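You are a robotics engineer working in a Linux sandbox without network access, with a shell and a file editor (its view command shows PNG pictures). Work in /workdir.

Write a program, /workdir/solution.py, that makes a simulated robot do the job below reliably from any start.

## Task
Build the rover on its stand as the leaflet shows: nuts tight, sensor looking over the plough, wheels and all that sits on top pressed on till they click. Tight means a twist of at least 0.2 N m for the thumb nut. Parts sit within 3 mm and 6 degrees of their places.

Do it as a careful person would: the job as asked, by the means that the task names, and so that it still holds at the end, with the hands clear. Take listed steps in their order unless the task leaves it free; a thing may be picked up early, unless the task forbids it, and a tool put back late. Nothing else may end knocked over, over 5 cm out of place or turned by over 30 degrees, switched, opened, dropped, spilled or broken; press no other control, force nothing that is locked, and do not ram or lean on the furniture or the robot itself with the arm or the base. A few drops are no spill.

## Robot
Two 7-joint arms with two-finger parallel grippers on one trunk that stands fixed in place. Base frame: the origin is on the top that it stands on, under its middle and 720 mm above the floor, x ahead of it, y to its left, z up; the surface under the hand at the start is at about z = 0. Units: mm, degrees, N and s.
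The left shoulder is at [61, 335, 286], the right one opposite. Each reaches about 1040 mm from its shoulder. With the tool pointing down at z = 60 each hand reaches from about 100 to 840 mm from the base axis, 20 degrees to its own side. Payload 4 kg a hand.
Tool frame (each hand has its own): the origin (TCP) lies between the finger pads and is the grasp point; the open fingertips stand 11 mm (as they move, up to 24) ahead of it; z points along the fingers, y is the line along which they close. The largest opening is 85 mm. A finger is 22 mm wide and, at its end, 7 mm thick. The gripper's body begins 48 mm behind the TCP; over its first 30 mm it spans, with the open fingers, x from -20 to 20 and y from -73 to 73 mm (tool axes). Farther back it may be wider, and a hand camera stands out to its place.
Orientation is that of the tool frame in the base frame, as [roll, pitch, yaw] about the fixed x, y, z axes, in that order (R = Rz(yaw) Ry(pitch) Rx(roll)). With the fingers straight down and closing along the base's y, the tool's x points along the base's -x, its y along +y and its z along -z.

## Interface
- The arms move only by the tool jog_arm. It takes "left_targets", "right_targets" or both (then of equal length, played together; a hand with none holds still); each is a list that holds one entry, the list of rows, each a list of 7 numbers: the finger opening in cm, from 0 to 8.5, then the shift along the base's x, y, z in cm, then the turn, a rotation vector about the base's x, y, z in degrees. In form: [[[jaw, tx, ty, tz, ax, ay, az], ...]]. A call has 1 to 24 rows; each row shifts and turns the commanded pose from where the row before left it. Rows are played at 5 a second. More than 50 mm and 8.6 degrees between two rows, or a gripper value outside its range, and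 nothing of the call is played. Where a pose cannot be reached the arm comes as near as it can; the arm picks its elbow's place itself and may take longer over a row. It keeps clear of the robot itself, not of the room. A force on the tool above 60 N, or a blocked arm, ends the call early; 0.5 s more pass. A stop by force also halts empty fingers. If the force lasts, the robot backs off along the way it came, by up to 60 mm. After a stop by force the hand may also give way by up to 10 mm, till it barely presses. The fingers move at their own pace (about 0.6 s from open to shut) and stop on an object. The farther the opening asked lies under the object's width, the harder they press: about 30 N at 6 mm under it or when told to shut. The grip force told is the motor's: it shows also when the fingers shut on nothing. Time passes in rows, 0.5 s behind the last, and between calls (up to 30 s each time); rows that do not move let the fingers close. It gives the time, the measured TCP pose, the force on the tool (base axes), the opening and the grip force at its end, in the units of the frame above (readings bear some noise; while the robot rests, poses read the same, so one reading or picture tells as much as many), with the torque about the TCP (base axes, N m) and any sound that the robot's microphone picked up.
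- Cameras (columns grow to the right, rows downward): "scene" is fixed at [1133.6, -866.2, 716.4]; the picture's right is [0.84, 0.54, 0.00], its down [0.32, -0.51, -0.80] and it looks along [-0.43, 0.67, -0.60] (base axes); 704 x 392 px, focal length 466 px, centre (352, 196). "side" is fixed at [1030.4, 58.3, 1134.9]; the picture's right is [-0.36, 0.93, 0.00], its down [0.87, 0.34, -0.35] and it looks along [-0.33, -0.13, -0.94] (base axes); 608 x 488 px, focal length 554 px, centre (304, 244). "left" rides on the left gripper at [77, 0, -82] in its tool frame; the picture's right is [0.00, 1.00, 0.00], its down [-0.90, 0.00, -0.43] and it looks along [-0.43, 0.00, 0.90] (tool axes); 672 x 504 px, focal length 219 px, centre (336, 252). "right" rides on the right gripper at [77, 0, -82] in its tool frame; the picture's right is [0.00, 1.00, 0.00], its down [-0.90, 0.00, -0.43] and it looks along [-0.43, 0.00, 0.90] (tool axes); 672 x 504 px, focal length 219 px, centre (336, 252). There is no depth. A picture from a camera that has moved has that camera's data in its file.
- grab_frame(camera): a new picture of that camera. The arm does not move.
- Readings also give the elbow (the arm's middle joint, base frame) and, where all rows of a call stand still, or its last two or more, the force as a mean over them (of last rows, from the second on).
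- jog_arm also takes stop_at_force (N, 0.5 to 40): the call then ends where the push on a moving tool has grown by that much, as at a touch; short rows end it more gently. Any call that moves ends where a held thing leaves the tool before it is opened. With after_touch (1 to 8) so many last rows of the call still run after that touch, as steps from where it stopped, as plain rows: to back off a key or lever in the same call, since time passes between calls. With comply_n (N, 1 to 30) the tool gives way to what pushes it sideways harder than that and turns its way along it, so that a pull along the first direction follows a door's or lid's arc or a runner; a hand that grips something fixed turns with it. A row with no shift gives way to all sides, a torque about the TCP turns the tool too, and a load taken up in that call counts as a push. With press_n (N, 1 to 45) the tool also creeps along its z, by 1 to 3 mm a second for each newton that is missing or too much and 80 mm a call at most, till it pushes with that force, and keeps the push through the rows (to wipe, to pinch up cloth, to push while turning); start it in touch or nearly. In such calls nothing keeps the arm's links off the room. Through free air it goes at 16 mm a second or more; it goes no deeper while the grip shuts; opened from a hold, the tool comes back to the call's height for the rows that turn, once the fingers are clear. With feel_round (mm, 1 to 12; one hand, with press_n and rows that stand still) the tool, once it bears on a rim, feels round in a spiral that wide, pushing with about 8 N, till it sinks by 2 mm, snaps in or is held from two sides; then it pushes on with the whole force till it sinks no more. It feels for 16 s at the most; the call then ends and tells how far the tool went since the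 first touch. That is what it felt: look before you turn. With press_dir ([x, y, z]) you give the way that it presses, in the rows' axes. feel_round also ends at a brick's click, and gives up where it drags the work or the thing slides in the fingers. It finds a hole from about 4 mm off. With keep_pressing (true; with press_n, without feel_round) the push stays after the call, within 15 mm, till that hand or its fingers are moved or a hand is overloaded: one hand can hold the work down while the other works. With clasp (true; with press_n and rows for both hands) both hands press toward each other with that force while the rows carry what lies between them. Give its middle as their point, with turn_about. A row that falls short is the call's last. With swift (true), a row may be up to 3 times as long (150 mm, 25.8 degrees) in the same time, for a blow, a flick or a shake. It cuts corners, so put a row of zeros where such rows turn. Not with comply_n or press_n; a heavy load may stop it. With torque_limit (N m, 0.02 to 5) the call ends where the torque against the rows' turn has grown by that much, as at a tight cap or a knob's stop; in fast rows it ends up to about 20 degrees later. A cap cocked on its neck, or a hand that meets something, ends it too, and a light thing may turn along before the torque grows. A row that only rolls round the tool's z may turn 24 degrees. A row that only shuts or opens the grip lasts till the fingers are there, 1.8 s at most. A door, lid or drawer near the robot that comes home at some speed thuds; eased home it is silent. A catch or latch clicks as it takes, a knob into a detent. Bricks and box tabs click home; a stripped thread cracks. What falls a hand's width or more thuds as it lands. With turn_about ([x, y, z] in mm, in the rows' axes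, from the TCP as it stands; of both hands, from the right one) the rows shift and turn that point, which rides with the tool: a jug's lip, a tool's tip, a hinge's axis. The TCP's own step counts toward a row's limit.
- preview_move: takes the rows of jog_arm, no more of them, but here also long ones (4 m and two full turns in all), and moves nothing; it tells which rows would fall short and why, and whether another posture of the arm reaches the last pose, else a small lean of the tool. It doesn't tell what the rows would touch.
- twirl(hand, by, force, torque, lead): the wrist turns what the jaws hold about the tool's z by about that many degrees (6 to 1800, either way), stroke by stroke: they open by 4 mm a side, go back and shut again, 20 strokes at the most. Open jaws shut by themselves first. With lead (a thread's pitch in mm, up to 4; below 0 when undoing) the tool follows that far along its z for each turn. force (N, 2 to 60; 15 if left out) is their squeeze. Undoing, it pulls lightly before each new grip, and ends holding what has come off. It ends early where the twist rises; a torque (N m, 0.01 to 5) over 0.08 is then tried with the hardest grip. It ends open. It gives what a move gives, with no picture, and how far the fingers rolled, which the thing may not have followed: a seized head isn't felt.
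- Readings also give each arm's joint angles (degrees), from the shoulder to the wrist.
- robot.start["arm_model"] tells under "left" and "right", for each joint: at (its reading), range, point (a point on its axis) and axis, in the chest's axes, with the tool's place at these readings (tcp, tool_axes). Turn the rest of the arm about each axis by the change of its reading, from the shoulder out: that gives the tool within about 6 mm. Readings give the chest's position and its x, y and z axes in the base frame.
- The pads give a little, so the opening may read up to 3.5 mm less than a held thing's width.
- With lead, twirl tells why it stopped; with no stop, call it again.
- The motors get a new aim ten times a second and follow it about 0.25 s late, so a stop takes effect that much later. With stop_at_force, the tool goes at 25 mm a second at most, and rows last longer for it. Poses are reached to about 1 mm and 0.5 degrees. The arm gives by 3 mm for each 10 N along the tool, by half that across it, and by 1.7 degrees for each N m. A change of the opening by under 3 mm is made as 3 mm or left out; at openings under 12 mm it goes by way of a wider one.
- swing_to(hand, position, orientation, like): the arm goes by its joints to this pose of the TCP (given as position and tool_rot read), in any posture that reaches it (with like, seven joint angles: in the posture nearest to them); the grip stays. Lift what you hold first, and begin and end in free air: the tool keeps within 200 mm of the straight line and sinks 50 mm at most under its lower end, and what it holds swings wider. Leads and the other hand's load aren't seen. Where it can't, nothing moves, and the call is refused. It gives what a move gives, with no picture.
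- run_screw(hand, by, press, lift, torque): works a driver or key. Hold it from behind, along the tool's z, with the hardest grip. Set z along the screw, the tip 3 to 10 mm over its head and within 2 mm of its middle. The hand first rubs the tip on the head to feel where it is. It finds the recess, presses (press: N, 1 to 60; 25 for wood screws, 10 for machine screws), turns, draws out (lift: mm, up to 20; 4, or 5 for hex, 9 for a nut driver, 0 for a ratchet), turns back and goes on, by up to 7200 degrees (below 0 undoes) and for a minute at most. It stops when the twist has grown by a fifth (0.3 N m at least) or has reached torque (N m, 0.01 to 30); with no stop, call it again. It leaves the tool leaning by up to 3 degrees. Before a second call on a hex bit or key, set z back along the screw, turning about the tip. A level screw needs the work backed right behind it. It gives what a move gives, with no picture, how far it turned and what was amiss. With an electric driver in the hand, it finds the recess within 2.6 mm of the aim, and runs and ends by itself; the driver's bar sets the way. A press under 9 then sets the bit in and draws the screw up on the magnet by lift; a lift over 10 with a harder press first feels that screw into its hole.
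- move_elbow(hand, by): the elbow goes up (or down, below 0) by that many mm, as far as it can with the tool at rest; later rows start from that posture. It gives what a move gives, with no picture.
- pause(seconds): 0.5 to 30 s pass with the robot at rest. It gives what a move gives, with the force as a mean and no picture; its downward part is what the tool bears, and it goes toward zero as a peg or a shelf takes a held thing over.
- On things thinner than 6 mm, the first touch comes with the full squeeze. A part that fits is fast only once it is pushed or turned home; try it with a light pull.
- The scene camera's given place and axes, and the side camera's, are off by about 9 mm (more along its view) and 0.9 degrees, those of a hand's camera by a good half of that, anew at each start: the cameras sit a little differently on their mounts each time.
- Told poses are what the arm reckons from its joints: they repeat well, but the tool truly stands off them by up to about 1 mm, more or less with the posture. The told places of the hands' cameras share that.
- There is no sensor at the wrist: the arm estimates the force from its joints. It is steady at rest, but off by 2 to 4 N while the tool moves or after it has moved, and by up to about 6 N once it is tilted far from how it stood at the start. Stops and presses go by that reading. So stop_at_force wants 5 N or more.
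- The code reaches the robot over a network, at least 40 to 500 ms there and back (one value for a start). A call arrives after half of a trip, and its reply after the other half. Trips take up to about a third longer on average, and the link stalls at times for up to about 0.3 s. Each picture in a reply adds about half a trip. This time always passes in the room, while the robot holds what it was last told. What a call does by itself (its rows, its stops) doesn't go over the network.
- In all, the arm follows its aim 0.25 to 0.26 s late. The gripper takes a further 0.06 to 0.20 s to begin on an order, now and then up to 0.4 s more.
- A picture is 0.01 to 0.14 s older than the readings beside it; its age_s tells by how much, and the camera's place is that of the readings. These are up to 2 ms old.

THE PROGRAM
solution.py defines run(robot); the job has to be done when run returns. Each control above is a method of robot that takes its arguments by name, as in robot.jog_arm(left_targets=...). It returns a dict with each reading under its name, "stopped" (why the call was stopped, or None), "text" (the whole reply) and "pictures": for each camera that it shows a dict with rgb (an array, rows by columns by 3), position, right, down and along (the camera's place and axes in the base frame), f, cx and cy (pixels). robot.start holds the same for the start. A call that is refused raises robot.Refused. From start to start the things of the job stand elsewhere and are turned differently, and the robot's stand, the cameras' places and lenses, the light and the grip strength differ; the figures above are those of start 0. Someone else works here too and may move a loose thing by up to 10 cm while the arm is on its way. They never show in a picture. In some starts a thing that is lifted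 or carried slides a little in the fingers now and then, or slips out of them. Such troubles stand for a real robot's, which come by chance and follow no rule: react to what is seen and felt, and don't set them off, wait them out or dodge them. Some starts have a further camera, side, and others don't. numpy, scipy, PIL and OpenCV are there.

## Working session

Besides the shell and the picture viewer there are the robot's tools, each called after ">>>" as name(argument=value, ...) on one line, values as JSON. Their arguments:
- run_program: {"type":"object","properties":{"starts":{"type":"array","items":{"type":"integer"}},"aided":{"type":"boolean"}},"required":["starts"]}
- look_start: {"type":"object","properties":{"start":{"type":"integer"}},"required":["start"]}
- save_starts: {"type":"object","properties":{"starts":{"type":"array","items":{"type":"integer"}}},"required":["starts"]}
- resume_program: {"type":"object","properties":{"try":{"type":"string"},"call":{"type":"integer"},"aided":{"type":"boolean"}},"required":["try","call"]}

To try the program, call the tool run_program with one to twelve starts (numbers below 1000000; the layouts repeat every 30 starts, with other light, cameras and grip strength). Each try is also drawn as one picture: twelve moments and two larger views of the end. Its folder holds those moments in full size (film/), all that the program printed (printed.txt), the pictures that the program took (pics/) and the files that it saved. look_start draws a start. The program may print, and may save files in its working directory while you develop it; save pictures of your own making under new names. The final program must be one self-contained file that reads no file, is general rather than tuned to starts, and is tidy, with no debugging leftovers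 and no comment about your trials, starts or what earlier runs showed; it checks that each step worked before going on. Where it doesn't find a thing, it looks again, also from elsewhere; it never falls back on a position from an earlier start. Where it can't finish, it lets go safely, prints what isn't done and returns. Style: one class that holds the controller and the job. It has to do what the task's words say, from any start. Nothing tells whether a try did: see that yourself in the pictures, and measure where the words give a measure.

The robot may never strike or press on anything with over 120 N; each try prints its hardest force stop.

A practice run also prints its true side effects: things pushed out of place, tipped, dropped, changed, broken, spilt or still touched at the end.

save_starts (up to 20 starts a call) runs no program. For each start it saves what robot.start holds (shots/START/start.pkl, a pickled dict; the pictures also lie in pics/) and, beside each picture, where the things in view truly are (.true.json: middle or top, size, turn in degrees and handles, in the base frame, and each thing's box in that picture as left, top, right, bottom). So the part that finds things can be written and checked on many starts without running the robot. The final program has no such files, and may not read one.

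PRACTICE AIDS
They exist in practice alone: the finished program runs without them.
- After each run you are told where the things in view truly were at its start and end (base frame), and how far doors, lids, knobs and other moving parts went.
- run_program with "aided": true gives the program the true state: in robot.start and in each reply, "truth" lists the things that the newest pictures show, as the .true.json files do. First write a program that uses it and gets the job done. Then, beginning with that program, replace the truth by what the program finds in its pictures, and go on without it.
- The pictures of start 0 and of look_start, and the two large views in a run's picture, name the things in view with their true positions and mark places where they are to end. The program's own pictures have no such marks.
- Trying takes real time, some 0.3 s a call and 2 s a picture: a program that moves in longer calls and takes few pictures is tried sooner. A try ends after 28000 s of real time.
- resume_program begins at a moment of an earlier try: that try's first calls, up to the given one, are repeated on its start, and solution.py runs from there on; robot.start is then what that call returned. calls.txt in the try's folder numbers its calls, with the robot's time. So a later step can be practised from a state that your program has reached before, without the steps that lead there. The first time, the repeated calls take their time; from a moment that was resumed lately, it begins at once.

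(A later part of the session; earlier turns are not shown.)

View /workdir/tmp/a.jpg

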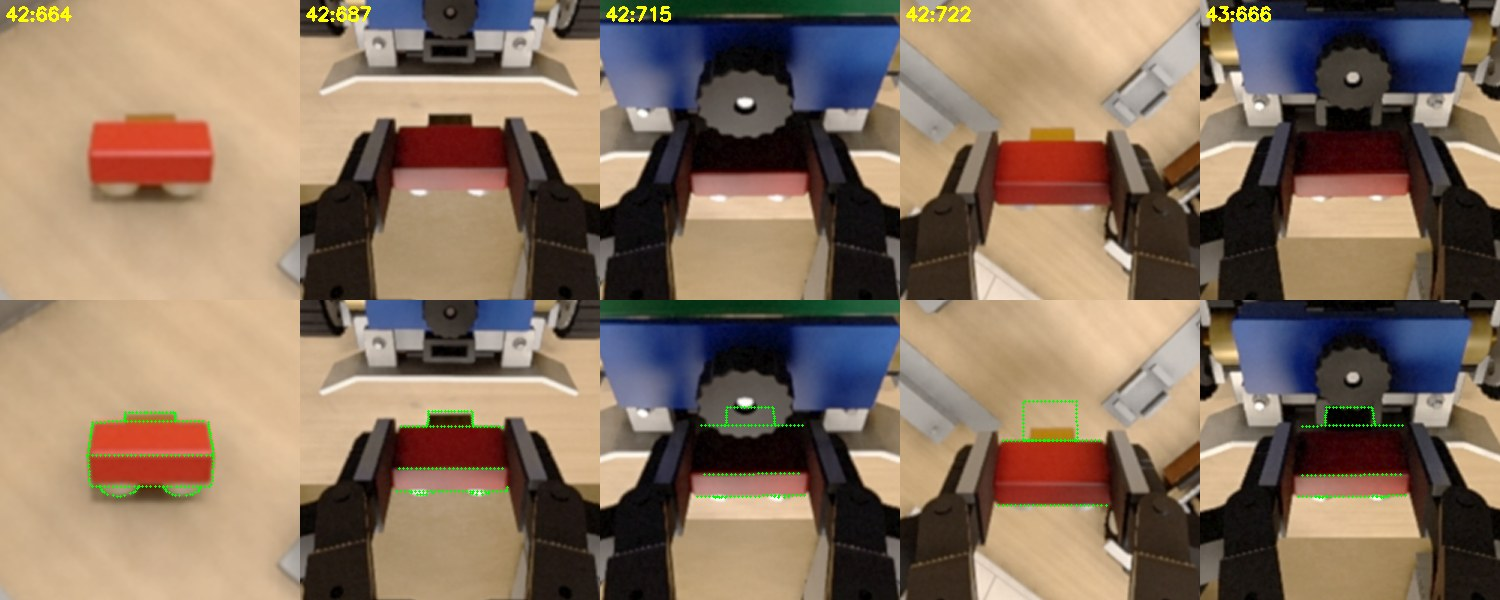

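```bash
cd /workdir && wc -l src/* && cat src/s6_job.py
```

```text
  183 src/s1_geometry.py
  200 src/s2_parts.py
  158 src/s3_vision.py
  384 src/s4_search.py
  248 src/s5_plan.py
  750 src/s6_job.py
 1923 total
# --------------------------------------------------------------------------------------- job

# Where a hand looks from: x, y outward from the chassis, z and yaw.
SURVEY = [(470, 380, 230, 20), (560, 170, 240, 50), (660, 20, 220, 90), (740, 170, 220, 135),
          (640, 340, 240, 170), (480, 400, 230, 110)]
EASIEST_FIRST = ("battery", "deck", "controller", "clamp", "wheel", "mast", "sensor", "motor",
                 "nut", "plough")
SPARE_MOVES, FIRM, BERTH = 14, 33, 127
MOUNTED = "mounted"


class RoverBuilder:
    """The controller and the job. A step that goes wrong raises RuntimeError."""

    def __init__(self, robot):
        self.robot, self.state = robot, robot.start
        self.hand, self.opening = "right", WIDE
        self.mounts = {hand: np.eye(4) for hand in HANDS}
        self.chassis = self.load = None
        self.fixtures, self.loose, self.built, self.shunned = [], [], [], []
        self.rover = SHAPES["chassis"]
        self.clicked = False

    # ---- moving

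    def call(self, control, **arguments):
        """Runs a control, notes a click or the loss of the load, and gives why it stopped."""
        self.state = getattr(self.robot, control)(**arguments)
        self.clicked |= any(sound in str(self.state.get("heard")) for sound in ("snap", "click"))
        if self.load and self.reading("width") < 0.4 * self.load.width:
            lost, self.load = self.load, None
            lost.thing.pose, lost.thing.lost = self.tool() @ lost.frame, True
            raise RuntimeError(f"the {lost.thing.kind} slipped out of the fingers")
        return self.state["stopped"]

    def reading(self, name, hand=None):
        return np.array(self.state[f"{hand or self.hand}_{name}"], float)

    def tool(self, hand=None):
        roll, pitch, yaw = self.reading("tool_rot", hand)
        return pose(self.reading("position", hand), z=yaw, y=pitch, x=roll)

    def play(self, step, count, **options):
        row = [self.opening / 10, *map(float, step)]
        for done in range(0, count, 24):
            rows = {f"{self.hand}_targets": [[row] * min(24, count - done)]}
            if self.call("jog_arm", **rows, **options):
                break
        return self.state["stopped"]

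    def jog(self, goal, pace=30, **options):
        """Moves the tool in a straight line, by so many mm a row; gives why it stopped early."""
        tool = self.tool()
        shift, turn = goal[:3, 3] - tool[:3, 3], turn_of(goal @ inv(tool))
        count = int(max(norm(shift) / pace, norm(turn) / 5)) + 1
        return self.play(np.r_[shift / 10, turn] / count, count, **options)

    def move(self, goal, **options):
        if self.jog(goal, **options):
            raise RuntimeError(f"the {self.hand} hand met something on its way")

    def ease(self, goal):
        """Moves slowly, feeling for anything in the way; a single touch may be a false reading."""
        if self.jog(goal, pace=4.5, stop_at_force=9):
            self.move(goal, pace=3, stop_at_force=9)

    def settle(self, goal):
        for _ in range(3):
            error = inv(self.tool()) @ goal
            if norm(error[:3, 3]) > 0.25 or norm(turn_of(error)) > 0.4:
                self.move(goal, pace=10)

    def open_to(self, opening, shift=0):
        self.opening = float(min(opening, WIDE))
        self.play(np.r_[self.tool()[:3, 1] * shift / 10, 0, 0, 0], 1)

    def things(self, but=()):
        every = ([self.chassis] if self.chassis else []) + self.fixtures + self.built + self.loose
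        return [t for t in every if not t.lost and all(t is not other for other in but)]

    def raised(self, tool, height):
        """A tool pose lifted to a height at least, and drawn in as far as the arm needs."""
        tool = shifted(tool, max(0, height - tool[2, 3]) * UP)
        wrist = wrist_of(self.hand, tool)
        excess = norm(wrist[:2]) - np.sqrt(723 ** 2 - wrist[2] ** 2)
        return shifted(tool, -max(excess, 0) * unit(wrist * [1, 1, 0]))

    def margins(self, room, joints):
        """By how much hand and load, and then the arm, clear everything in a posture."""
        points, tool = arm_of(self.hand, joints)
        bodies = [(gripper(round(float(self.reading("width")))), tool)]
        if self.load:
            bodies.append((SHAPES[self.load.thing.kind], tool @ self.load.frame))
        gap = min(min(gap_to(shape, carry(inv(frame), room.cloud), 25) - 20,
                      lowest(shape, frame) - 75) for shape, frame in bodies)
        return np.r_[gap, arm_margins(room, self.hand, points)]

    def route_to(self, goal):
        """The lowest swing to a pose that clears everything, or all but does; else None."""
        room, routes = room_of(self.things([self.load and self.load.thing])), []
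        idle = OTHER[self.hand]
        room.arms[idle] = arm_of(idle, self.reading("joint angles", idle))[0]
        now, usual = self.reading("joint angles"), joints_for(self.hand, self.tool())
        granted = np.r_[0, np.minimum(self.margins(room, now)[1:], 0)]
        for height in (0, 120, 150, 180, 220, 270, 330, 400):
            ends = [self.raised(frame, height) for frame in (self.tool(), goal)]
            first, last = (joints_for(self.hand, frame) for frame in ends)
            if last is None:
                continue
            steady = first is not None and usual is not None and max(abs(first - usual)) < 60
            first = now + first - usual if steady else now
            path = np.linspace(first, last, int(max(abs(last - first)) / 3) + 2)
            margin = np.min([self.margins(room, joints) - granted for joints in path])
            routes.append(Record(ends=ends, path=path, cost=round(-margin)))
            if margin >= 0:
                break
        return cheapest(route for route in routes if route.cost < 15)

    def swing(self, route):
        """Rises and swings along a route; where the swing is refused, the tool traces it."""
        start, goal = route.ends
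        if norm(start - self.tool()) > 1:
            self.move(start)
        angles = Rotation.from_matrix(goal[:3, :3]).as_euler("xyz", degrees=True)
        try:
            self.call("swing_to", hand=self.hand, position=goal[:3, 3].tolist(),
                      orientation=angles.tolist(), like=route.path[-1].tolist())
        except self.robot.Refused:
            for joints in route.path[::-5][::-1]:
                self.move(arm_of(self.hand, joints)[1])
        if norm((goal - self.tool()) * [100, 100, 100, 1]) > 15:
            raise RuntimeError(f"the {self.hand} arm fell short in its swing")

    def travel(self, goal):
        """Brings the hand to a pose, or above it as far as the things on the way demand."""
        route = self.route_to(goal)
        if not route:
            self.jog(upright(self.raised(self.tool(), 300), 0.3))
            self.jog(self.raised(upright(self.tool()), 300))
            route = self.route_to(goal)
        if not route:
            raise RuntimeError(f"the {self.hand} hand can't get there")
        self.swing(route)

    def use(self, hand):
        """Goes on with this hand, once the other is out of its way."""
        if hand != self.hand:
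            self.park()
            self.hand = hand

    def park(self):
        self.travel(parking(self.hand))
        if self.opening < WIDE:
            self.open_to(WIDE)

    # ---- looking

    def look(self):
        picture = self.robot.grab_frame(camera=self.hand)["pictures"][self.hand]
        return view_of(picture, self.mounts[self.hand], self.tool(), float(self.reading("width")))

    def look_from(self, spots):
        """Views from those of some places and yaws that the hand reaches, leaning if it must."""
        room, views = room_of(self.things()), []
        for at, yaw in spots:
            outward = unit(np.cross(at - shoulder_of(self.hand), UP))
            for rise, lean in product((0, 60), range(0, 41, 10)):
                tool = turned(pointing_down(at + rise * UP, yaw), lean * outward)
                joints = joints_for(self.hand, tool)
                clear = joints is not None and self.margins(room, joints).min() >= 0
                route = clear and self.route_to(tool)
                if route:
                    self.swing(route)
                    views.append(self.look())
                    break
        return views

    def survey(self, middle, rise):
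        """Each hand's views of its half of the table."""
        views = {}
        for hand in (self.hand, OTHER[self.hand]):
            self.use(hand)
            side = HANDS[hand]
            views[hand] = self.look_from([((x - rise, middle + side * y, z + rise), side * yaw)
                                          for x, y, z, yaw in SURVEY])
        return views

    def take_stock(self):
        """Finds the chassis, calibrates the hand cameras on it and finds all other things."""
        views = [view_of(picture, np.eye(4), self.tool(name), WIDE) if name in HANDS
                 else view_of(picture) for name, picture in self.state["pictures"].items()]
        rough = find_chassis(views)
        self.use(OTHER[self.hand])
        for rise in (0, 25, -15):
            seen = self.survey(0 if rough is None else rough[1, 3], rise)
            rough, views = find_chassis(seen["left"] + seen["right"]), []
            if rough is None:
                continue
            mounts = {hand: mount_error(self.rover, rough, nearest_views(own, rough[:3, 3], 6))
                      for hand, own in seen.items()}
            if all(mount is not None for mount in mounts.values()):
                break
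        else:
            raise RuntimeError("the chassis wasn't found")
        self.mounts = mounts
        views = [altered(v, pose=v.told @ mounts[hand]) for hand in HANDS for v in seen[hand]]
        showing = nearest_views(views, rough[:3, 3], 10)
        self.chassis = best_of(sighting("chassis", rough @ turn, showing, (9, 9, 0, 0, 0, 4))
                               for turn in turns("z", 2))
        views = [without(view, [self.chassis]) for view in views]
        middle = self.chassis.pose[:3, 3]
        self.fixtures = find_leaflet(views, self.chassis)
        views = [without(view, self.fixtures) for view in views]
        space = colour_space(views, middle, (400, 680))
        for kind in EASIEST_FIRST:
            self.loose += search(kind, attitudes(kind), space, views, self.things(),
                                 len(PARTS[kind].seats))
        others = [t for t in self.things() if t.kind != "plough"]
        self.fixtures += search("plough rack", [turns("z", 48)], space, views, others, 1,
                                (5, 5, 0, 0, 0, 6))
        for thing in self.loose:
            if thing.kind in ("motor", "wheel", "mast") and thing.pose[2, 2] > 0.95:
                heading = np.degrees(np.arctan2(-thing.pose[0, 1], thing.pose[1, 1]))
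                self.fixtures.append(altered(thing, kind=f"{thing.kind} rack",
                                             pose=pose(thing.pose[:3, 3] * [1, 1, 0], z=heading)))

    def missing(self, kind):
        return len(PARTS[kind].seats) - sum(thing.kind == kind for thing in self.things())

    def screens(self, *but):
        """The things that are known well enough to tell what they hide."""
        return [t for t in self.things(but) if "rack" not in t.kind]

    def spot(self, kind, frame, views, *but):
        """A sighting of a part near a pose at which it is expected, in a list."""
        showing = [altered(view, screens=self.screens(*but))
                   for view in nearest_views(views, carry(frame, SHAPES[kind].middle))]
        return [sighting(kind, frame, showing, (3, 3, 1.5, 2, 2, 4))] if showing else []

    def review(self, views, middle, reach, trusted):
        """Checks the loose parts within reach of a point, and searches there for missing ones.

        A part that isn't surely seen counts as lost, but marks where to look more closely;
        within the trusted distance a fair sighting will do.
        """
        for thing in self.loose:
            if not thing.lost and all(abs(middle_of(thing) - middle)[:2] < reach):
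                for seen in self.spot(thing.kind, thing.pose, views, thing):
                    thing.pose, thing.lost = levelled(seen.pose), seen.match < FAIR
        views = [without(v, [t for t in self.fixtures if t.kind == "leaflet"]) for v in views]
        for kind in filter(self.missing, EASIEST_FIRST):
            known = self.screens()
            rest = [unexplained(altered(view, screens=known), known, 0.85 if trusted else 0)
                    for view in views]
            space = colour_space(rest, middle, np.add(reach, 80))
            relief = relief_of(space, self.things())
            found = search(kind, attitudes(kind), space, rest, known, self.missing(kind))
            found += [altered(t, match=0.88 * t.match)
                      for t in search_tumbled(kind, space, relief, rest, known)]
            for seat in self.free_seats(kind):
                found += [t for t in self.spot(kind, self.chassis.pose @ seat, rest)
                          if t.match > SURE]
            for thing in likeliest(found, [])[:self.missing(kind)]:
                near = norm((middle_of(thing) - middle)[:2]) < trusted
                self.loose.append(altered(thing, studied=near,
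                                          lost=thing.match < (FAIR if near else CERTAIN)))
        self.loose = [t for t in self.loose if not t.lost or self.missing(t.kind)]

    def look_around(self, point, height):
        """Views of a place from all sides."""
        if norm((point - shoulder_of(self.hand))[:2]) > 650:
            self.use("left" if point[1] > 0 else "right")
        self.open_to(WIDE)
        yaws = HANDS[self.hand] * np.array([35, 120, 205, 290])
        places = [carry(pointing_down((*point[:2], height), yaw), (50, 0, 0)) for yaw in yaws]
        return self.look_from(zip(np.maximum(places, [380, -np.inf, 0]), yaws))

    def recover_missing(self, kind):
        """Looks for missing parts where they were last or seem to be, and all over the table."""
        middle, visited = self.chassis.pose[:3, 3], []
        for rise in (None, 0, 30):
            if rise is not None and self.missing(kind):
                seen = self.survey(middle[1], rise)
                self.review(seen["left"] + seen["right"], middle, (330, 600), 0)
            for _ in range(3):
                hints = [middle_of(t) * [1, 1, 0] for t in self.loose if t.lost and t.kind == kind]
                for hint in [h for h in hints if all(norm(h - v) > 60 for v in visited)][-1:]:
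                    visited.append(hint)
                    self.review(self.look_around(hint, 140), hint, (150, 150), 70)
        self.loose = [t for t in self.loose if not t.lost or t.kind != kind]
< truncated lines 299-454 >
...         break
            aside = (start - tool)[:3, 3] + 0.15 * force
            step = np.r_[(aside + (2.5 - aside @ way) * way) / 10, turn_of(start @ inv(tool))]
            self.play(step, 1)
            sent += step
        forward = self.chassis.pose[:3, 0]
        for axis in (forward, np.cross(forward, way)):
            for angle, count in () if self.clicked else ((0.8, 2), (-0.8, 4), (0.8, 2)):
                self.play(np.r_[0, 0, 0, angle * axis], count)
        self.play((np.r_[(self.tool() - start)[:3, 3] / 10, 0, 0, 0] - sent) / 5, 5)

    def line_up(self, plan, way):
        """Brings the load before its seat and measures both there."""
        tool = self.tool_for(self.measure_seat(plan.goal))
        twist, room = norm(turn_of(self.load.frame @ plan.grip.frame)), self.room(plan.thing)
        if twist > 45 or twist > 5 and not access(room, self.hand, tool, plan.grip.width):
            raise RuntimeError(f"the {plan.thing.kind} sits badly in the fingers")
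        entry = shifted(tool, -(PARTS[plan.thing.kind].entry + 5) * way)
        self.move(shifted(entry, max(0, min(40, self.tool()[2, 3] - entry[2, 3])) * UP))
        self.ease(entry)
        self.measure_seat(plan.goal)

    def insert(self, plan):
        """Brings the load into its seat and presses it home; gives whether it is home.

        If not, it has at least gone in so far that it stays there. A part that swivels is only
        stood there when it is askew or the hand leans.
        """
        traits, self.clicked = PARTS[plan.thing.kind], False
        way = (self.chassis.pose @ plan.seat)[:3, :3] @ traits.way
        ahead = -(traits.entry + 5) * way
        self.travel(self.tool_for(shifted(plan.goal, ahead + 40 * UP)))
        for attempt in range(3):
            self.line_up(plan, way)
            loosely = traits.swivels and (plan.askew or lean_of(self.tool()) > 20)
            beyond, enough = (-6, 8) if loosely else (2, 3 if traits.clicks else 1.5)
            idle = self.feed_in(way, beyond)
            if not self.clicked and (attempt or self.shortfall(way) > enough):
                self.play(np.zeros(6), 6, press_n=12, press_dir=way.tolist(), feel_round=3)
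            entered = self.shortfall(way) < 0.7 * traits.entry
            if traits.clicks and entered and not self.clicked and not loosely:
                self.push_home(way, idle)
            if traits.clicks and self.clicked:
                return True
            error = norm((self.measure_seat(plan.goal) - self.load.thing.pose)[:3, 3])
            if not traits.clicks and self.shortfall(way) < 2.5:
                return True
            stays = traits.clicks and way[2] < -0.9 and error < 0.7 * traits.entry
            if stays and (attempt or loosely):
                return self.clicked
            self.jog(shifted(self.tool(), -2 * way), pace=1)
            if traits.clicks and self.clicked:
                return True
            self.move(shifted(self.tool(), ahead), pace=8)
        raise RuntimeError(f"the {plan.thing.kind} doesn't go into its seat")

    def tighten(self, stud):
        """Runs the nut down its stud till the twist shows that it is tight."""
        self.open_to(38)
        self.settle(shifted(upright(self.tool()), (stud - self.tool()[:3, 3]) * [1, 1, 0]))
        for _ in range(6):
            stopped = self.call("twirl", hand=self.hand, by=720, force=20, torque=0.35, lead=1)
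            if "torque asked" in str(stopped):
                return
        raise RuntimeError("the nut doesn't get tight")

    def mount(self, plan):
        """Seats the load, lets go of it and checks it."""
        thing, home = plan.thing, self.insert(plan) and not plan.askew
        goal, thing.pose = self.load.goal, self.tool() @ self.load.frame
        self.load, thing.lost = None, True
        if not home:
            self.let_go(plan.put)
            thing.lost = False
            raise RuntimeError(f"the {thing.kind} needs another grip to be pressed home")
        if thing.kind == "nut":
            self.tighten(goal[:3, 3])
        self.loose = [t for t in self.loose if t is not thing]
        mounted = altered(thing, pose=plan.goal, seat=plan.seat, lost=False,
                          fast=PARTS[thing.kind].clicks or thing.kind == "nut")
        self.note_built(self.built + [mounted])
        self.let_go(plan.put)
        self.open_to(WIDE)
        self.confirm(mounted, [self.look()])

    def set_down(self, goal, fingers):
        """Puts the load down."""
        self.travel(self.tool_for(shifted(goal, HOVER * UP)))
        self.measure_load(self.look())
        self.ease(self.tool_for(shifted(goal, 25 * UP)))
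        self.ease(self.tool_for(shifted(goal, 6 * UP)))
        self.jog(self.tool_for(shifted(goal, -2 * UP)), pace=2, stop_at_force=5)
        thing = self.load.thing
        thing.pose, thing.lost = goal, min(tilts_from_rests(thing.kind, goal)) > 3
        self.let_go(fingers)

    # ---- choosing

    def free_seats(self, kind):
        return [s for s in PARTS[kind].seats if not any(np.allclose(s, t.seat) for t in self.built)]

    def passage(self, kind, seat):
        """Poses through which a part comes into a seat."""
        traits, goal = PARTS[kind], self.chassis.pose @ seat
        return [shifted(goal @ pose(-traits.way * back), up * UP)
                for back in (0, 10, traits.entry + 5) for up in (0, 20)]

    def in_the_way(self, thing, seat):
        """The loose parts that lie where a part has to pass into its seat."""
        frames = self.passage(thing.kind, seat)
        return [t for t in self.loose
                if t is not thing and not t.lost and crowds(t, thing.kind, frames, 4)]

    def room(self, *but):
        return room_of(self.things(but), self.shunned)

    def plan_mount(self, thing, room, limit=DEAREST):
        """The cheapest move into a free seat, or None.

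        A part that swivels may first be stood there askew.
        """
        best, swivels = None, PARTS[thing.kind].swivels
        for seat in self.free_seats(thing.kind):
            if any(t is other for t in self.in_the_way(thing, seat) for other in room.things):
                continue
            for turn in [UPRIGHT] + swivels:
                extra = 0 if turn is UPRIGHT else 12
                plan = plan_move(room, thing, self.chassis.pose @ seat @ turn,
                                 0.6 if thing.kind == "nut" else 8, limit - extra)
                if plan:
                    limit = plan.cost + extra
                    best = altered(plan, seat=seat, cost=limit, askew=extra > 0)
        return best

    def free_spots(self, thing):
        """Bare places on the table with room for a part, the handiest first."""
        cloud, spots = self.room(thing).cloud[::3, :2], []
        rover = inv(self.chassis.pose)
        for x, y in product(range(420, 761, 20), range(-480, 481, 20)):
            spot = np.array([x, y + self.chassis.pose[1, 3], 0])
            room = min(norm(cloud - spot[:2], axis=1).min(),
                       max(abs(carry(rover, spot)) - [130, 105, 0])) - SHAPES[thing.kind].radius
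            far = max(norm((spot - shoulder_of(hand))[:2]) for hand in HANDS)
            if room > -0.4 * SHAPES[thing.kind].radius:
                spots.append((max(far, 660) + 5 * max(30 - room, 0), spot))
        chosen = []
        for _, spot in sorted(spots, key=lambda pair: pair[0]):
            if len(chosen) < 10 and all(norm(spot - other) > 90 for other in chosen):
                chosen.append(spot)
        return chosen

    def plan_chain(self, thing, attitudes, spot, room, limit):
        """The first of the moves that take a part through some attitudes at a spot, or None."""
        if attitudes[0] is MOUNTED:
            return self.plan_mount(thing, room, limit)
        best = None
        for goal in places_at(spot, room, thing.kind, attitudes[0]):
            plan = plan_move(room, thing, goal, limit=limit)
            if plan and attitudes[1:]:
                then = self.plan_chain(altered(thing, pose=goal), attitudes[1:], spot, room,
                                       limit - plan.cost)
                plan = then and altered(plan, cost=plan.cost + then.cost)
            if plan:
                best, limit = plan, plan.cost
        return best

    def plan_relay(self, thing, *attitudes, limit=DEAREST):
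        """A move to a free spot, into the first attitude, from where the others can follow."""
        room, best = self.room(thing), None
        for count, spot in enumerate(self.free_spots(thing) if grippable(room, thing) else ()):
            limit = best.cost if best else limit
            best = self.plan_chain(thing, attitudes, spot, room, limit) or best
            if best and best.cost < 16 + 8 * count:
                break
        return best

    def helpful_moves(self, thing):
        """Tries moves that clear the way for a part, turn it the right way up or draw it out."""
        blocking = min((self.in_the_way(thing, s) for s in self.free_seats(thing.kind)), key=len)
        near = [t for t in self.loose if t is not thing and not t.lost
                and min(norm(middle_of(t) - middle_of(by)) for by in (thing, self.chassis)) < 220]
        free = grippable(self.room(thing), thing)
        blocking += [t for t in near if (self.plan_mount(thing, self.room(thing, t)) if free
                                         else grippable(self.room(thing, t), thing))]
        traits, tilts = PARTS[thing.kind], tilts_from_rests(thing.kind, thing.pose)
        better = [attitude for rank in range(np.argmin(tilts) + (min(tilts) > 10))
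                  for attitude in [traits.rests[rank]] + traits.tipping.get(rank, [])]
        for other in blocking:
            rest = nearest_rest(other)
            yield self.plan_relay(other, rest, MOUNTED) or self.plan_relay(other, rest)
        for attitude in better:
            yield self.plan_relay(thing, attitude)
        for attitude in better + [MOUNTED]:
            yield self.plan_relay(thing, nearest_rest(thing), attitude)
        for other in ([] if free else [thing]) + blocking:
            yield plan_drag(self.room(other), other)
        yield self.plan_relay(thing, nearest_rest(thing))

    def next_move(self, kind):
        """The move that mounts a part of this kind, or one that makes that possible."""
        parts = [t for t in self.loose if t.kind == kind and not t.lost]
        plan = cheapest(self.plan_mount(thing, self.room(thing)) for thing in parts)
        if not plan or plan.cost > 25:
            limit, rest = plan.cost - 4 if plan else DEAREST, PARTS[kind].rests[0]
            plan = cheapest(self.plan_relay(t, rest, MOUNTED, limit=limit) for t in parts) or plan
        for thing in parts:
            plan = plan or next(filter(None, self.helpful_moves(thing)), None)
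        if not plan:
            for thing in parts:
                thing.lost = True
            raise RuntimeError(f"no {kind} is within reach" if parts else f"no {kind} was found")
        return plan

    # ---- the steps

    def carry_out(self, plan):
        """Does a move; one that goes wrong is shunned from then on."""
        self.shunned += [plan.thing.pose @ plan.grip.aim, plan.goal @ plan.grip.aim]
        if not plan.grip.width:
            self.drag(plan)
        elif plan.seat is None:
            self.pick(plan)
            self.set_down(plan.goal, plan.put)
        else:
            self.pick(plan)
            self.mount(plan)
        del self.shunned[-2:]

    def put_away(self):
        """Puts the load back where it came from, or else on a free spot, to be studied anew."""
        load, room, kind = self.load, self.room(self.load.thing), self.load.thing.kind
        places, load.homes = load.homes, []
        as_held = pointing_down(UP, 0) @ load.frame
        for attitude, spot in product(PARTS[kind].rests + [as_held], self.free_spots(load.thing)):
            places += places_at(spot, room, kind, attitude)
        for place, lift in product(places, (0, 6)):
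            tool = min(self.tool_for(shifted(place, lift * UP) @ PARTS[kind].alike), key=lean_of)
            put = lean_of(tool) < STEEPEST and access(room, self.hand, tool, load.width)
            if put and put.cost < 9:
                self.shunned.append(tool)
                self.set_down(tool @ load.frame, put)
                load.thing.lost = True
                return
        self.jog(shifted(self.tool(), -self.tool()[2, 3] * UP), pace=4, stop_at_force=5)
        load.thing.pose, load.thing.lost = self.tool() @ load.frame, True
        self.let_go(Record(opening=load.width + 12, shift=0))

    def complete(self, kind):
        """Fills all the seats of one kind of part, trying anew after a mishap."""
        for _ in range(len(self.free_seats(kind)) + SPARE_MOVES):
            try:
                if self.load:
                    self.put_away()
                if self.missing(kind):
                    self.recover_missing(kind)
                self.carry_out(self.next_move(kind))
            except (RuntimeError, self.robot.Refused) as mishap:
                print(f"Trying again: {mishap}.")
                with suppress(RuntimeError):
                    self.jog(self.raised(self.tool(), self.tool()[2, 3] + 50), pace=10)
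            if not self.free_seats(kind):
                return
        raise RuntimeError(f"the {kind} couldn't be mounted")

    def inspect(self):
        """Looks whether all that shows on the finished rover is still in its seat."""
        views = self.look_around(self.chassis.pose[:3, 3], 230)
        for thing in [t for t in self.built if PARTS[t.kind].clicks]:
            try:
                self.confirm(thing, views)
            except RuntimeError as fault:
                print(f"To be mended: {fault}.")

    def stand_clear(self):
        """Puts down what is still held and takes the hand away."""
        for _ in range(3):
            with suppress(RuntimeError, self.robot.Refused):
                if self.load:
                    self.put_away()
                self.park()
                return
        print("The hand couldn't be taken clear.")

    def build(self):
        """Goes through the leaflet's steps, and once more for what the last look finds amiss."""
        self.take_stock()
        for _ in range(2):
            kinds = [kind for kind in PARTS if self.free_seats(kind)]
            for kind in kinds:
                self.complete(kind)
            if kinds:
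                self.inspect()

    def run(self):
        try:
            self.build()
        except (RuntimeError, self.robot.Refused) as trouble:
            print(f"Stopped: {trouble}.")
        self.stand_clear()
        left = [f"{len(self.free_seats(kind))} x {kind}" for kind in PARTS if self.free_seats(kind)]
        print(f"Not mounted: {', '.join(left)}." if left else "The rover is built.")


def run(robot):
    RoverBuilder(robot).run()
```

```bash
cd /workdir && cat src/s1_geometry.py src/s2_parts.py
```

```text
"""Builds the rover on its stand, step by step as the leaflet shows.

Every thing is modelled as a few coloured convex prisms. The hand cameras find the things by
their colours and measure them by their edges; a planner picks the hand and the grip that suit
both the place where a part lies and its seat. Units are mm, degrees and N; poses are 4 x 4.
"""
from contextlib import suppress
from functools import lru_cache
from itertools import product
from types import SimpleNamespace as Record

import cv2
import numpy as np
from numpy.linalg import inv, norm
from scipy.optimize import least_squares
from scipy.spatial.distance import cdist
from scipy.spatial.transform import Rotation

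# ---------------------------------------------------------------------------------- geometry

UP = np.array([0.0, 0.0, 1.0])
SIDES = (-1, 1)
BLACK, PALE, BLUE, RED, GREEN, YELLOW, METAL, ANY = range(8)


def altered(record, **changes):
    return Record(**{**vars(record), **changes})


def pose(at=(0, 0, 0), **turns):
    """The frame at a place, turned about its own axes in the order given."""
    frame = np.eye(4)
    for axis, angle in turns.items():
        i, j = ("xyz".index(axis) + np.array([1, 2])) % 3
        c, s = np.cos(np.radians(angle)), np.sin(np.radians(angle))
        frame[:, [i, j]] = frame[:, [i, j]] @ [[c, -s], [s, c]]
    frame[:3, 3] = at
    return frame


def motion(steps):
    """The pose for a shift and a rotation vector, or the poses for an array of them."""
    frames = np.tile(np.eye(4), (*steps.shape[:-1], 1, 1))
    turn = Rotation.from_rotvec(steps[..., 3:6].reshape(-1, 3), degrees=True)
    frames[..., :3, :3] = turn.as_matrix().reshape(*steps.shape[:-1], 3, 3)
    frames[..., :3, 3] = steps[..., :3]
    return frames


def shifted(frame, shift):
    return pose(shift) @ frame


def turned(frame, turn):
    """The pose, turned on the spot by a rotation vector."""
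    return motion(np.r_[frame[:3, 3], turn]) @ shifted(frame, -frame[:3, 3])


def turn_of(frame):
    return Rotation.from_matrix(frame[:3, :3]).as_rotvec(degrees=True)


def angle_between(a, b):
    return np.degrees(np.arccos(np.clip(a @ b, -1, 1)))


def carry(frame, points):
    return np.asarray(points, float) @ frame[:3, :3].T + frame[:3, 3]


def unit(vectors):
    return vectors / np.maximum(norm(vectors, axis=-1, keepdims=True), 1e-9)


def span(extent):
    return (-extent, extent) if np.isscalar(extent) else extent


def prism(colour, section, extent, axis=2, smooth=False, solid=True, edged=True):
    """A convex section drawn out along an axis; one that isn't solid only marks its far rim."""
    corners = np.array([np.roll([a, b, c], axis + 1) for c in span(extent) for a, b in section])
    return Record(colour=colour, corners=corners * 1.0, smooth=smooth, solid=solid, edged=edged)


def box(colour, x, y, z, **options):
    (x0, x1), (y0, y1) = span(x), span(y)
    return prism(colour, [(x0, y0), (x1, y0), (x1, y1), (x0, y1)], z, **options)


def rod(colour, radius, extent, at=(0, 0), **options):
    count = 8 if radius < 5 else 14 if radius < 10 else 24
    angles = (np.arange(count) + 0.5) * 2 * np.pi / count
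    radius *= np.pi / count / np.sin(np.pi / count)
    section = np.c_[np.cos(angles), np.sin(angles)] * radius + at
    return prism(colour, section, extent, smooth=True, **options)


def hole(radius, level, at=(0, 0), facing=1, axis=2):
    return rod(ANY, radius, (level - facing, level), at, axis=axis, solid=False)


def faces_of(corners):
    """The outward planes of a prism: its sides, then its two ends."""
    count = len(corners) // 2
    axis, rim = corners[count] - corners[0], corners[:count]
    normals = unit(np.vstack([np.cross(np.roll(rim, -1, 0) - rim, axis), axis, axis]))
    origins = np.vstack([rim, corners[0], corners[count]])
    normals *= np.sign(((origins - corners.mean(0)) * normals).sum(1))[:, None]
    return np.c_[normals, -(normals * origins).sum(1)]


def bulk_of(prisms):
    """What the tests for touching and hiding need of some prisms."""
    faces = [faces_of(p.corners) for p in prisms if p.solid]
    corners = np.vstack([p.corners for p in prisms])
    middle = (corners.min(0) + corners.max(0)) / 2
    return Record(prisms=prisms, walls=np.vstack(faces), corners=corners, middle=middle,
                  firsts=np.cumsum([0] + [len(f) for f in faces[:-1]]),
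                  radius=norm(corners - middle, axis=1).max())


def distance_to(shape, points):
    """How far points lie outside a shape; inside it is below zero."""
    heights = shape.walls[:, :3] @ points.T + shape.walls[:, 3:]
    return np.min([part.max(0) for part in np.split(heights, shape.firsts[1:])], 0)


def hidden_by(shape, eye, points):
    start = (shape.walls[:, :3] @ eye + shape.walls[:, 3] + 0.05).astype("f4")
    end = (points @ shape.walls[:, :3].T + shape.walls[:, 3] + 0.05).astype("f4")
    with np.errstate(all="ignore"):
        crossing = start / (start - end)
    enters = np.where(start > 0, np.where(end > 0, 2, crossing), 0)
    leaves = np.where((start <= 0) & (end > 0), crossing, 1)
    return (np.maximum.reduceat(enters, shape.firsts, 1)
            < np.minimum.reduceat(leaves, shape.firsts, 1)).any(1)


def skin_of(corners, spacing):
    """Points all over a prism, and the number of the face that each lies on."""
    count = len(corners) // 2
    ends = [list(range(count)), list(range(count, 2 * count))]
    sides = [[i, (i + 1) % count, (i + 1) % count + count, i + count] for i in range(count)]
    points, faces = [], []
    for face, ring in enumerate(sides + ends):
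        for k in range(1, len(ring) - 1):
            origin = corners[ring[0]]
            legs = corners[ring[k:k + 2]] - origin
            share = norm(np.cross(*legs)) / 2 / spacing ** 2
            number = int(share + len(points) * 0.618 % 1)
            mix = (np.arange(number)[:, None] + len(faces) + 1) * [0.7549, 0.5698] % 1
            points.append(origin + np.where(mix.sum(1, keepdims=True) > 1, 1 - mix, mix) @ legs)
            faces += [face] * number
    return np.vstack(points), faces


def shape_of(prisms, spacing=2.5):
    """Prisms with their edges and with coloured points on their outside."""
    shape = bulk_of(prisms)
    planes, edges, skin = np.empty((0, 4)), [], []
    for p in prisms:
        n, first, faces = len(p.corners) // 2, len(planes), faces_of(p.corners)
        planes = np.vstack([planes, faces])
        for i in range(n if p.edged else 0):
            j = (i + 1) % n
            kinds = [(i + n, j + n, i, n + 1, True), (i, j, i, n, True),
                     (j, j + n, i, j, not p.smooth)]
            for a, b, f, g, sharp in kinds if p.solid else [(i + n, j + n, n + 1, n + 1, True)]:
                edges.append((p.corners[a], p.corners[b] - p.corners[a],
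                              (first + f, first + g), sharp))
        if p.solid:
            points, on = skin_of(p.corners, spacing)
            skin.append(np.c_[points, faces[on, :3], np.full(len(on), p.colour)])
    skin = np.vstack(skin)
    skin = skin[distance_to(shape, skin[:, :3] + 0.2 * skin[:, 3:6]) > 0.1]
    shape.points, shape.normals, shape.colours = skin[:, :3], skin[:, 3:6], skin[:, 6].astype(int)
    shape.starts, shape.runs, shape.between, shape.sharp = map(np.array, zip(*edges))
    shape.planes = planes
    cloud = np.vstack([shape.corners, shape.points])
    shape.cloud = cloud[np.unique(cloud // (2 * spacing), axis=0, return_index=True)[1]]
    return shape


# ------------------------------------------------------------------------------------ things


def chassis_prisms():
    """The chassis on its stand: origin on the table, x to the front."""
    prisms = [box(PALE, 109.6, 61.7, (26.6, 30.6)), box(ANY, 110, 45, (0, 26), edged=False),
              rod(BLACK, 7.9, (30.6, 50.1), (-98.1, 0)), hole(3.2, 50.1, (-98.1, 0)),
              box(BLACK, (90.4, 106), 15.7, (30.6, 50.1))]
    for s in SIDES:
        prisms += [box(BLACK, (s * 45, s * 79), 4.7, (30.6, 48.2)),
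                   rod(METAL, 3, (48.2, 75), (s * 62, 0)),
                   box(BLACK, 25.7, (s * 45.1, s * 47.8), (30.6, 42.4)),
                   box(METAL, 40, (s * 58.4, s * 62), (30.6, 42.2)),
                   rod(METAL, 6.1, (30.6, 34.7), (98.1, s * 44.1)),
                   rod(METAL, 3, (34.7, 46.1), (98.1, s * 44.1)),
                   box(ANY, 21.9, (s * 62.5, s * 66), (0, 31.8), edged=False),
                   box(ANY, (s * 110.2, s * 114.4), 29.9, (0, 31.8), edged=False)]
    for s, t in product(SIDES, SIDES):
        prisms += [box(BLACK, (s * 23.1, s * 25.7), (t * 16.3, t * 45.1), (30.6, 42.4)),
                   rod(METAL, 4.5, (30.6, 66.4), (s * 16, t * 53.1)),
                   rod(METAL, 3, (66.4, 73.1), (s * 16, t * 53.1))]
        for side in SIDES:
            cradle, wall = s * 62 + side * np.array([[13.1, 17.5], [5.9, 22]])
            prisms += [box(BLACK, cradle, (t * 4.7, t * 12.9), (30.6, 44.4)),
                       box(BLACK, cradle, (t * 48.1, t * 58.2), (30.6, 44.4)),
                       box(METAL, wall, (t * 58.2, t * 62), (30.6, 47.7))]
    return prisms


def clamp_prisms():
    legs = [box(BLUE, (s * 12.9, s * 17), (t * 18.6, t * 44), (0, 10.5))
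            for s, t in product(SIDES, SIDES)]
    return [box(BLUE, 17, 44, (10.3, 17.9)), hole(3.8, 17.9)] + legs


def deck_prisms():
    prisms = [box(BLUE, 27.2, 61, (0, 6.2))]
    for s in SIDES:
        prisms += [box(BLACK, (s * 23.8, s * 27.6), 40.8, (6.2, 14.2)),
                   box(BLACK, 27.6, (s * 36.6, s * 40.8), (6.2, 14.2))]
        prisms += [hole(4, level, (s * 16, t * 53.4), facing)
                   for t in SIDES for level, facing in ((6.2, 1), (0, -1))]
    return prisms


def plough_prisms():
    prisms = [box(PALE, 1.9, 58.6, (0, 34.4))]
    for s in SIDES:
        wing = [(-1.9, s * 58.6), (1.9, s * 58.2), (13.3, s * 83.2), (9.9, s * 84.8)]
        prisms += [prism(PALE, wing, (0, 34.4)),
                   box(PALE, (-28.3, -1.5), (s * 34.9, s * 52.9), (14.9, 22.4)),
                   hole(3.4, 22.4, (-18.8, s * 44)), hole(3.4, 14.9, (-18.8, s * 44), -1)]
    return prisms


SHAPES = {
    "chassis": shape_of(chassis_prisms()),
    "leaflet": shape_of([prism(PALE, [(3, 0), (276, -158), (3, -158)], 210, axis=1)], 7),
    "motor": shape_of([rod(BLACK, 12.2, (-25.6, -20.1), axis=1),
                       rod(METAL, 12.2, (-20.1, 4.8), axis=1),
                       rod(YELLOW, 12.3, (4.8, 25.6), axis=1), rod(ANY, 3.5, (25.6, 31.4), axis=1),
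                       rod(METAL, 2, (31.4, 46), axis=1)], 2),
    "clamp": shape_of(clamp_prisms()),
    "nut": shape_of([rod(BLACK, 13.5, (4.9, 14.8)), rod(METAL, 7, (0, 4.9)),
                     hole(3.4, 14.8), hole(3.4, 0, facing=-1)], 1.5),
    "wheel": shape_of([rod(BLACK, 28.8, 10.3, axis=1), rod(PALE, 22.3, 11, axis=1),
                       rod(BLUE, 7.6, (11, 12), axis=1), hole(3.4, -11, facing=-1, axis=1)]),
    "battery": shape_of([box(YELLOW, 21.7, 43.6, (0.5, 25.4)), box(PALE, 16, 35.4, (25.4, 26.3))]),
    "deck": shape_of(deck_prisms()),
    "controller": shape_of([box(GREEN, 22.8, 35.7, (0, 24.3)),
                            box(ANY, (-4.6, 17), (-4.8, 30.4), (24.3, 24.6))]),
    "plough": shape_of(plough_prisms()),
    "mast": shape_of([rod(BLACK, 6.8, (23.3, 49.5)), rod(PALE, 2.1, (49.5, 124)),
                      rod(ANY, 2.8, (8, 23.3), edged=False),
                      prism(RED, [(2, 92), (2, 121.6), (44, 107.5)], 0.6, axis=0)], 1.5),
    "sensor": shape_of([box(RED, 6.7, 21.6, (15.7, 38)), box(ANY, 2.1, 10, (1, 15.7))]
                       + [rod(METAL, 7.7, (6.7, 14.3), (s * 11.8, 26.4), axis=0) for s in SIDES],
                       2),
    "motor rack": shape_of([box(PALE, 30, 27, (0, 4))]
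                           + [box(PALE, (s * 13, s * 16), (t * 18, t * 24), (4, 14))
                              for s, t in product(SIDES, SIDES)]),
    "wheel rack": shape_of([box(PALE, 40, 18, (0, 4)), box(PALE, 24, 12, (4, 10)),
                            box(PALE, 16, 16, (4, 16))]),
    "mast rack": shape_of([box(PALE, (-19, 63), 26, (0, 22.4))]),
    "plough rack": shape_of([box(PALE, (-8, 14), 85, (0, 3.5)), box(PALE, (-30, -8), 54, (0, 18))]
                            + [rod(ANY, 3, (18, 26), (-18.8, s * 44), edged=False) for s in SIDES]),
}
UPRIGHT, OVER, ON_SIDE, ON_END = pose(), pose(y=180), pose(y=90), pose(x=90)
REVERSES = {"plough": pose((0, 0, 34.4), x=180), "sensor": pose(z=180), "mast": pose(z=180)}
ASKEW = (0, -15, 15, -30, 30, -42, 42)


def turns(axis, count):
    return [pose(**{axis: 360 * k / count}) for k in range(count)]


def hold(at, width, bite, cost=0, skews=(0,), **closing):
    """A place to grip a part: the fingers close along the x of a frame there.

    The fingertips reach past that place by the bite. Fingers that come askew by one of the
    skews turn a part that lies lengthwise square to themselves as they close.
    """
    return Record(frame=pose(at, **closing), width=width, bite=bite, cost=cost, skews=skews)


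def part(seats, entry, holds, rests, alike=(UPRIGHT,), way=-UP, clicks=True, lifts=(),
         marked=False, slack=0, tipping=None, snug=False, swivels=()):
    """How a kind of part is handled.

    seats: its poses on the chassis.
    way, entry: the direction in its own frame and the length of the move that puts it there.
    rests: the ways in which it can lie, the handiest first.
    tipping: by a rest's number, attitudes from which it tips into that rest.
    lifts: how far off the table it may also stand upright, as in a rack.
    alike: the turns that leave it the same; marked: those turns change its look.
    slack: how far over its seat a push leaves it.
    snug: along its y the seat fits it more closely than the cameras can tell.
    swivels: other headings in which it can stand loosely in its seat.
    """
    return Record(seats=seats, entry=entry, holds=holds, rests=rests, alike=np.array(alike),
                  way=np.array(way, float), clicks=clicks, lifts=lifts, marked=marked,
                  slack=slack, tipping=tipping or {}, snug=snug, swivels=list(swivels))


def on_axles(y):
    return [pose((62 * s, y * t, 42.3), z=90 - 90 * t) for s, t in product(SIDES, SIDES)]


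# In the order of the leaflet's steps.
PARTS = {
    "motor": part(on_axles(32.2), 18,
                  [hold((0, y, 0), 25, bite, abs(y) / 3 + 9 - bite)
                   for y in (0, -8, 8) for bite in (9, 5)],
                  [UPRIGHT, ON_END], turns("y", 24), clicks=False, lifts=[4], snug=True),
    "clamp": part([pose((62 * s, 0, 45)) for s in SIDES], 20,
                  [hold((0, y, 14), 34, 9, abs(y) / 8, (0,) if y else ASKEW)
                   for y in (0, -22, 22, -38, 38)]
                  + [hold((8, 30 * s, 9), 18, 9, 8, y=90) for s in SIDES],
                  [UPRIGHT, ON_END, ON_SIDE, OVER], turns("z", 2), clicks=False,
                  tipping={0: [pose(y=40), pose(x=64)]}),
    "nut": part([pose((62 * s, 0, 63)) for s in SIDES], 12, [hold((0, 0, 10), 28, 5.5)],
                [UPRIGHT, pose(y=37), ON_SIDE, OVER], turns("z", 12), clicks=False, slack=6),
    "wheel": part(on_axles(73.9), 15, [hold((0, 3, 0), 57.6, 11), hold((0, 3, 0), 57.6, 5, 3)],
                  [UPRIGHT, ON_END, pose(x=-90)], turns("y", 24), way=(0, -1, 0), lifts=[4.5]),
    "battery": part([pose((0, 0, 30.6))], 12,
                    [hold((0, y, 20), 44, bite, abs(y) / 5 + (7 - bite) / 2)
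                     for y in (0, -28, 28) for bite in (6, 3.5)]
                    + [hold((0, 0, 16), 44, 8, 1, ASKEW), hold((8, 0, 13), 26, 4, 8, y=90)],
                    [UPRIGHT, ON_END, ON_SIDE, OVER], turns("z", 2), clicks=False,
                    tipping={0: [pose(y=45), pose(x=64)]}),
    "deck": part([pose((0, 0, 66.4))], 7,
                 [hold((0, y, 8), 55, 5, abs(y) / 8, (0,) if y else ASKEW)
                  for y in (0, -22, 22, -45, 45)] + [hold((18, 0, 7), 14, 4, 8, y=90)],
                 [UPRIGHT, pose(y=86), OVER], turns("z", 2),
                 tipping={0: [pose(y=45), pose(x=64), pose(x=78)]}),
    "controller": part([pose((0, 0, 72.3))], 8,
                       [hold((0, y, 17), 46, 6, abs(y) / 6, (0,) if y else ASKEW)
                        for y in (0, -22, 22)]
                       + [hold((0, 0, 17), 72, 6, 4, z=90), hold((8, 0, 12), 24, 4, 8, y=90)],
                       [UPRIGHT, ON_END, ON_SIDE, OVER], turns("z", 2), marked=True,
                       tipping={0: [pose(y=45)]}),
    "plough": part([pose((116.9, 0, 19.7))], 12,
                   [hold((0, 0, 27), 4, 8), hold((0, 0, 31), 4, 3.4, 1),
                    hold((0, 0, 17.2), 34.4, 6, 10, y=90)]
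                   + [hold((0, 27 * s, 29), 4, 5, 6) for s in SIDES]
                   + [hold((-16, 44 * s, 19), 18, 7, 10, z=90) for s in SIDES],
                   [pose(y=angle) for angle in (-34, -90, 90, -154)], lifts=[0, 3.5],
                   tipping={0: [UPRIGHT, pose(y=-65)], 2: [pose(y=145)]}),
    "sensor": part([pose((98.1, 0, 35.2))], 16,
                   [hold((0, 0, 27), 44, 7, z=90), hold((3.6, 0, 29), 20.6, 6, 3)],
                   [pose(y=57), pose(y=-90), ON_SIDE, ON_END, pose(x=-90), pose(y=153), OVER],
                   lifts=[0], tipping={0: [pose(y=33), pose(y=10)]}),
    "mast": part([pose((-98.1, 0, 27))], 18,
                 [hold((0, 0, 72), 4, 11), hold((0, 0, 39), 13.6, 8, 1),
                  hold((0, 0, 39), 13.6, 8, 2, z=90), hold((0, 0, 72), 4, 11, 4, z=90)],
                 [pose(y=94), pose(y=-94)], lifts=[8], swivels=turns("z", 12)[1:]),
}


def fingertip(opening):
    """How far the fingertips stand ahead of the TCP."""
    return np.sqrt(57.15 ** 2 - (opening / 2 - 5.7) ** 2) - 32.9


@lru_cache(maxsize=None)
def gripper(opening):
    """The hand with its camera and wrist, in the tool frame."""
    y, tip = opening / 2, fingertip(opening)
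    prisms = [rod(ANY, 46, (-310, -80)), box(ANY, (30, 104), 27, (-150, -70)),
              prism(ANY, [(-48, -16), (-48, 16), (-80, 40), (-80, -40)], 38, axis=1)]
    for s in SIDES:
        pad = [(y, tip), (y + 7, tip), (y + 8, tip - 38), (y, tip - 38)]
        back = [(y + 7, tip - 4), (y + 14, tip - 4), (y + 18, tip - 30), (y + 7, tip - 30)]
        knuckle = [(y + 7, tip - 14), (y + 14, tip - 16), (y + 31, tip - 48), (y + 2, tip - 48)]
        links = [(y + 3, tip - 42), (y + 31, tip - 50), (max(y + 31, 63), tip - 100), (10, -78)]
        prisms += [prism(ANY, np.array(section) * [s, 1], half, axis=0)
                   for section, half in ((pad, 11), (back, 7.5), (knuckle, 13), (links, 20))]
    return bulk_of(prisms)
```

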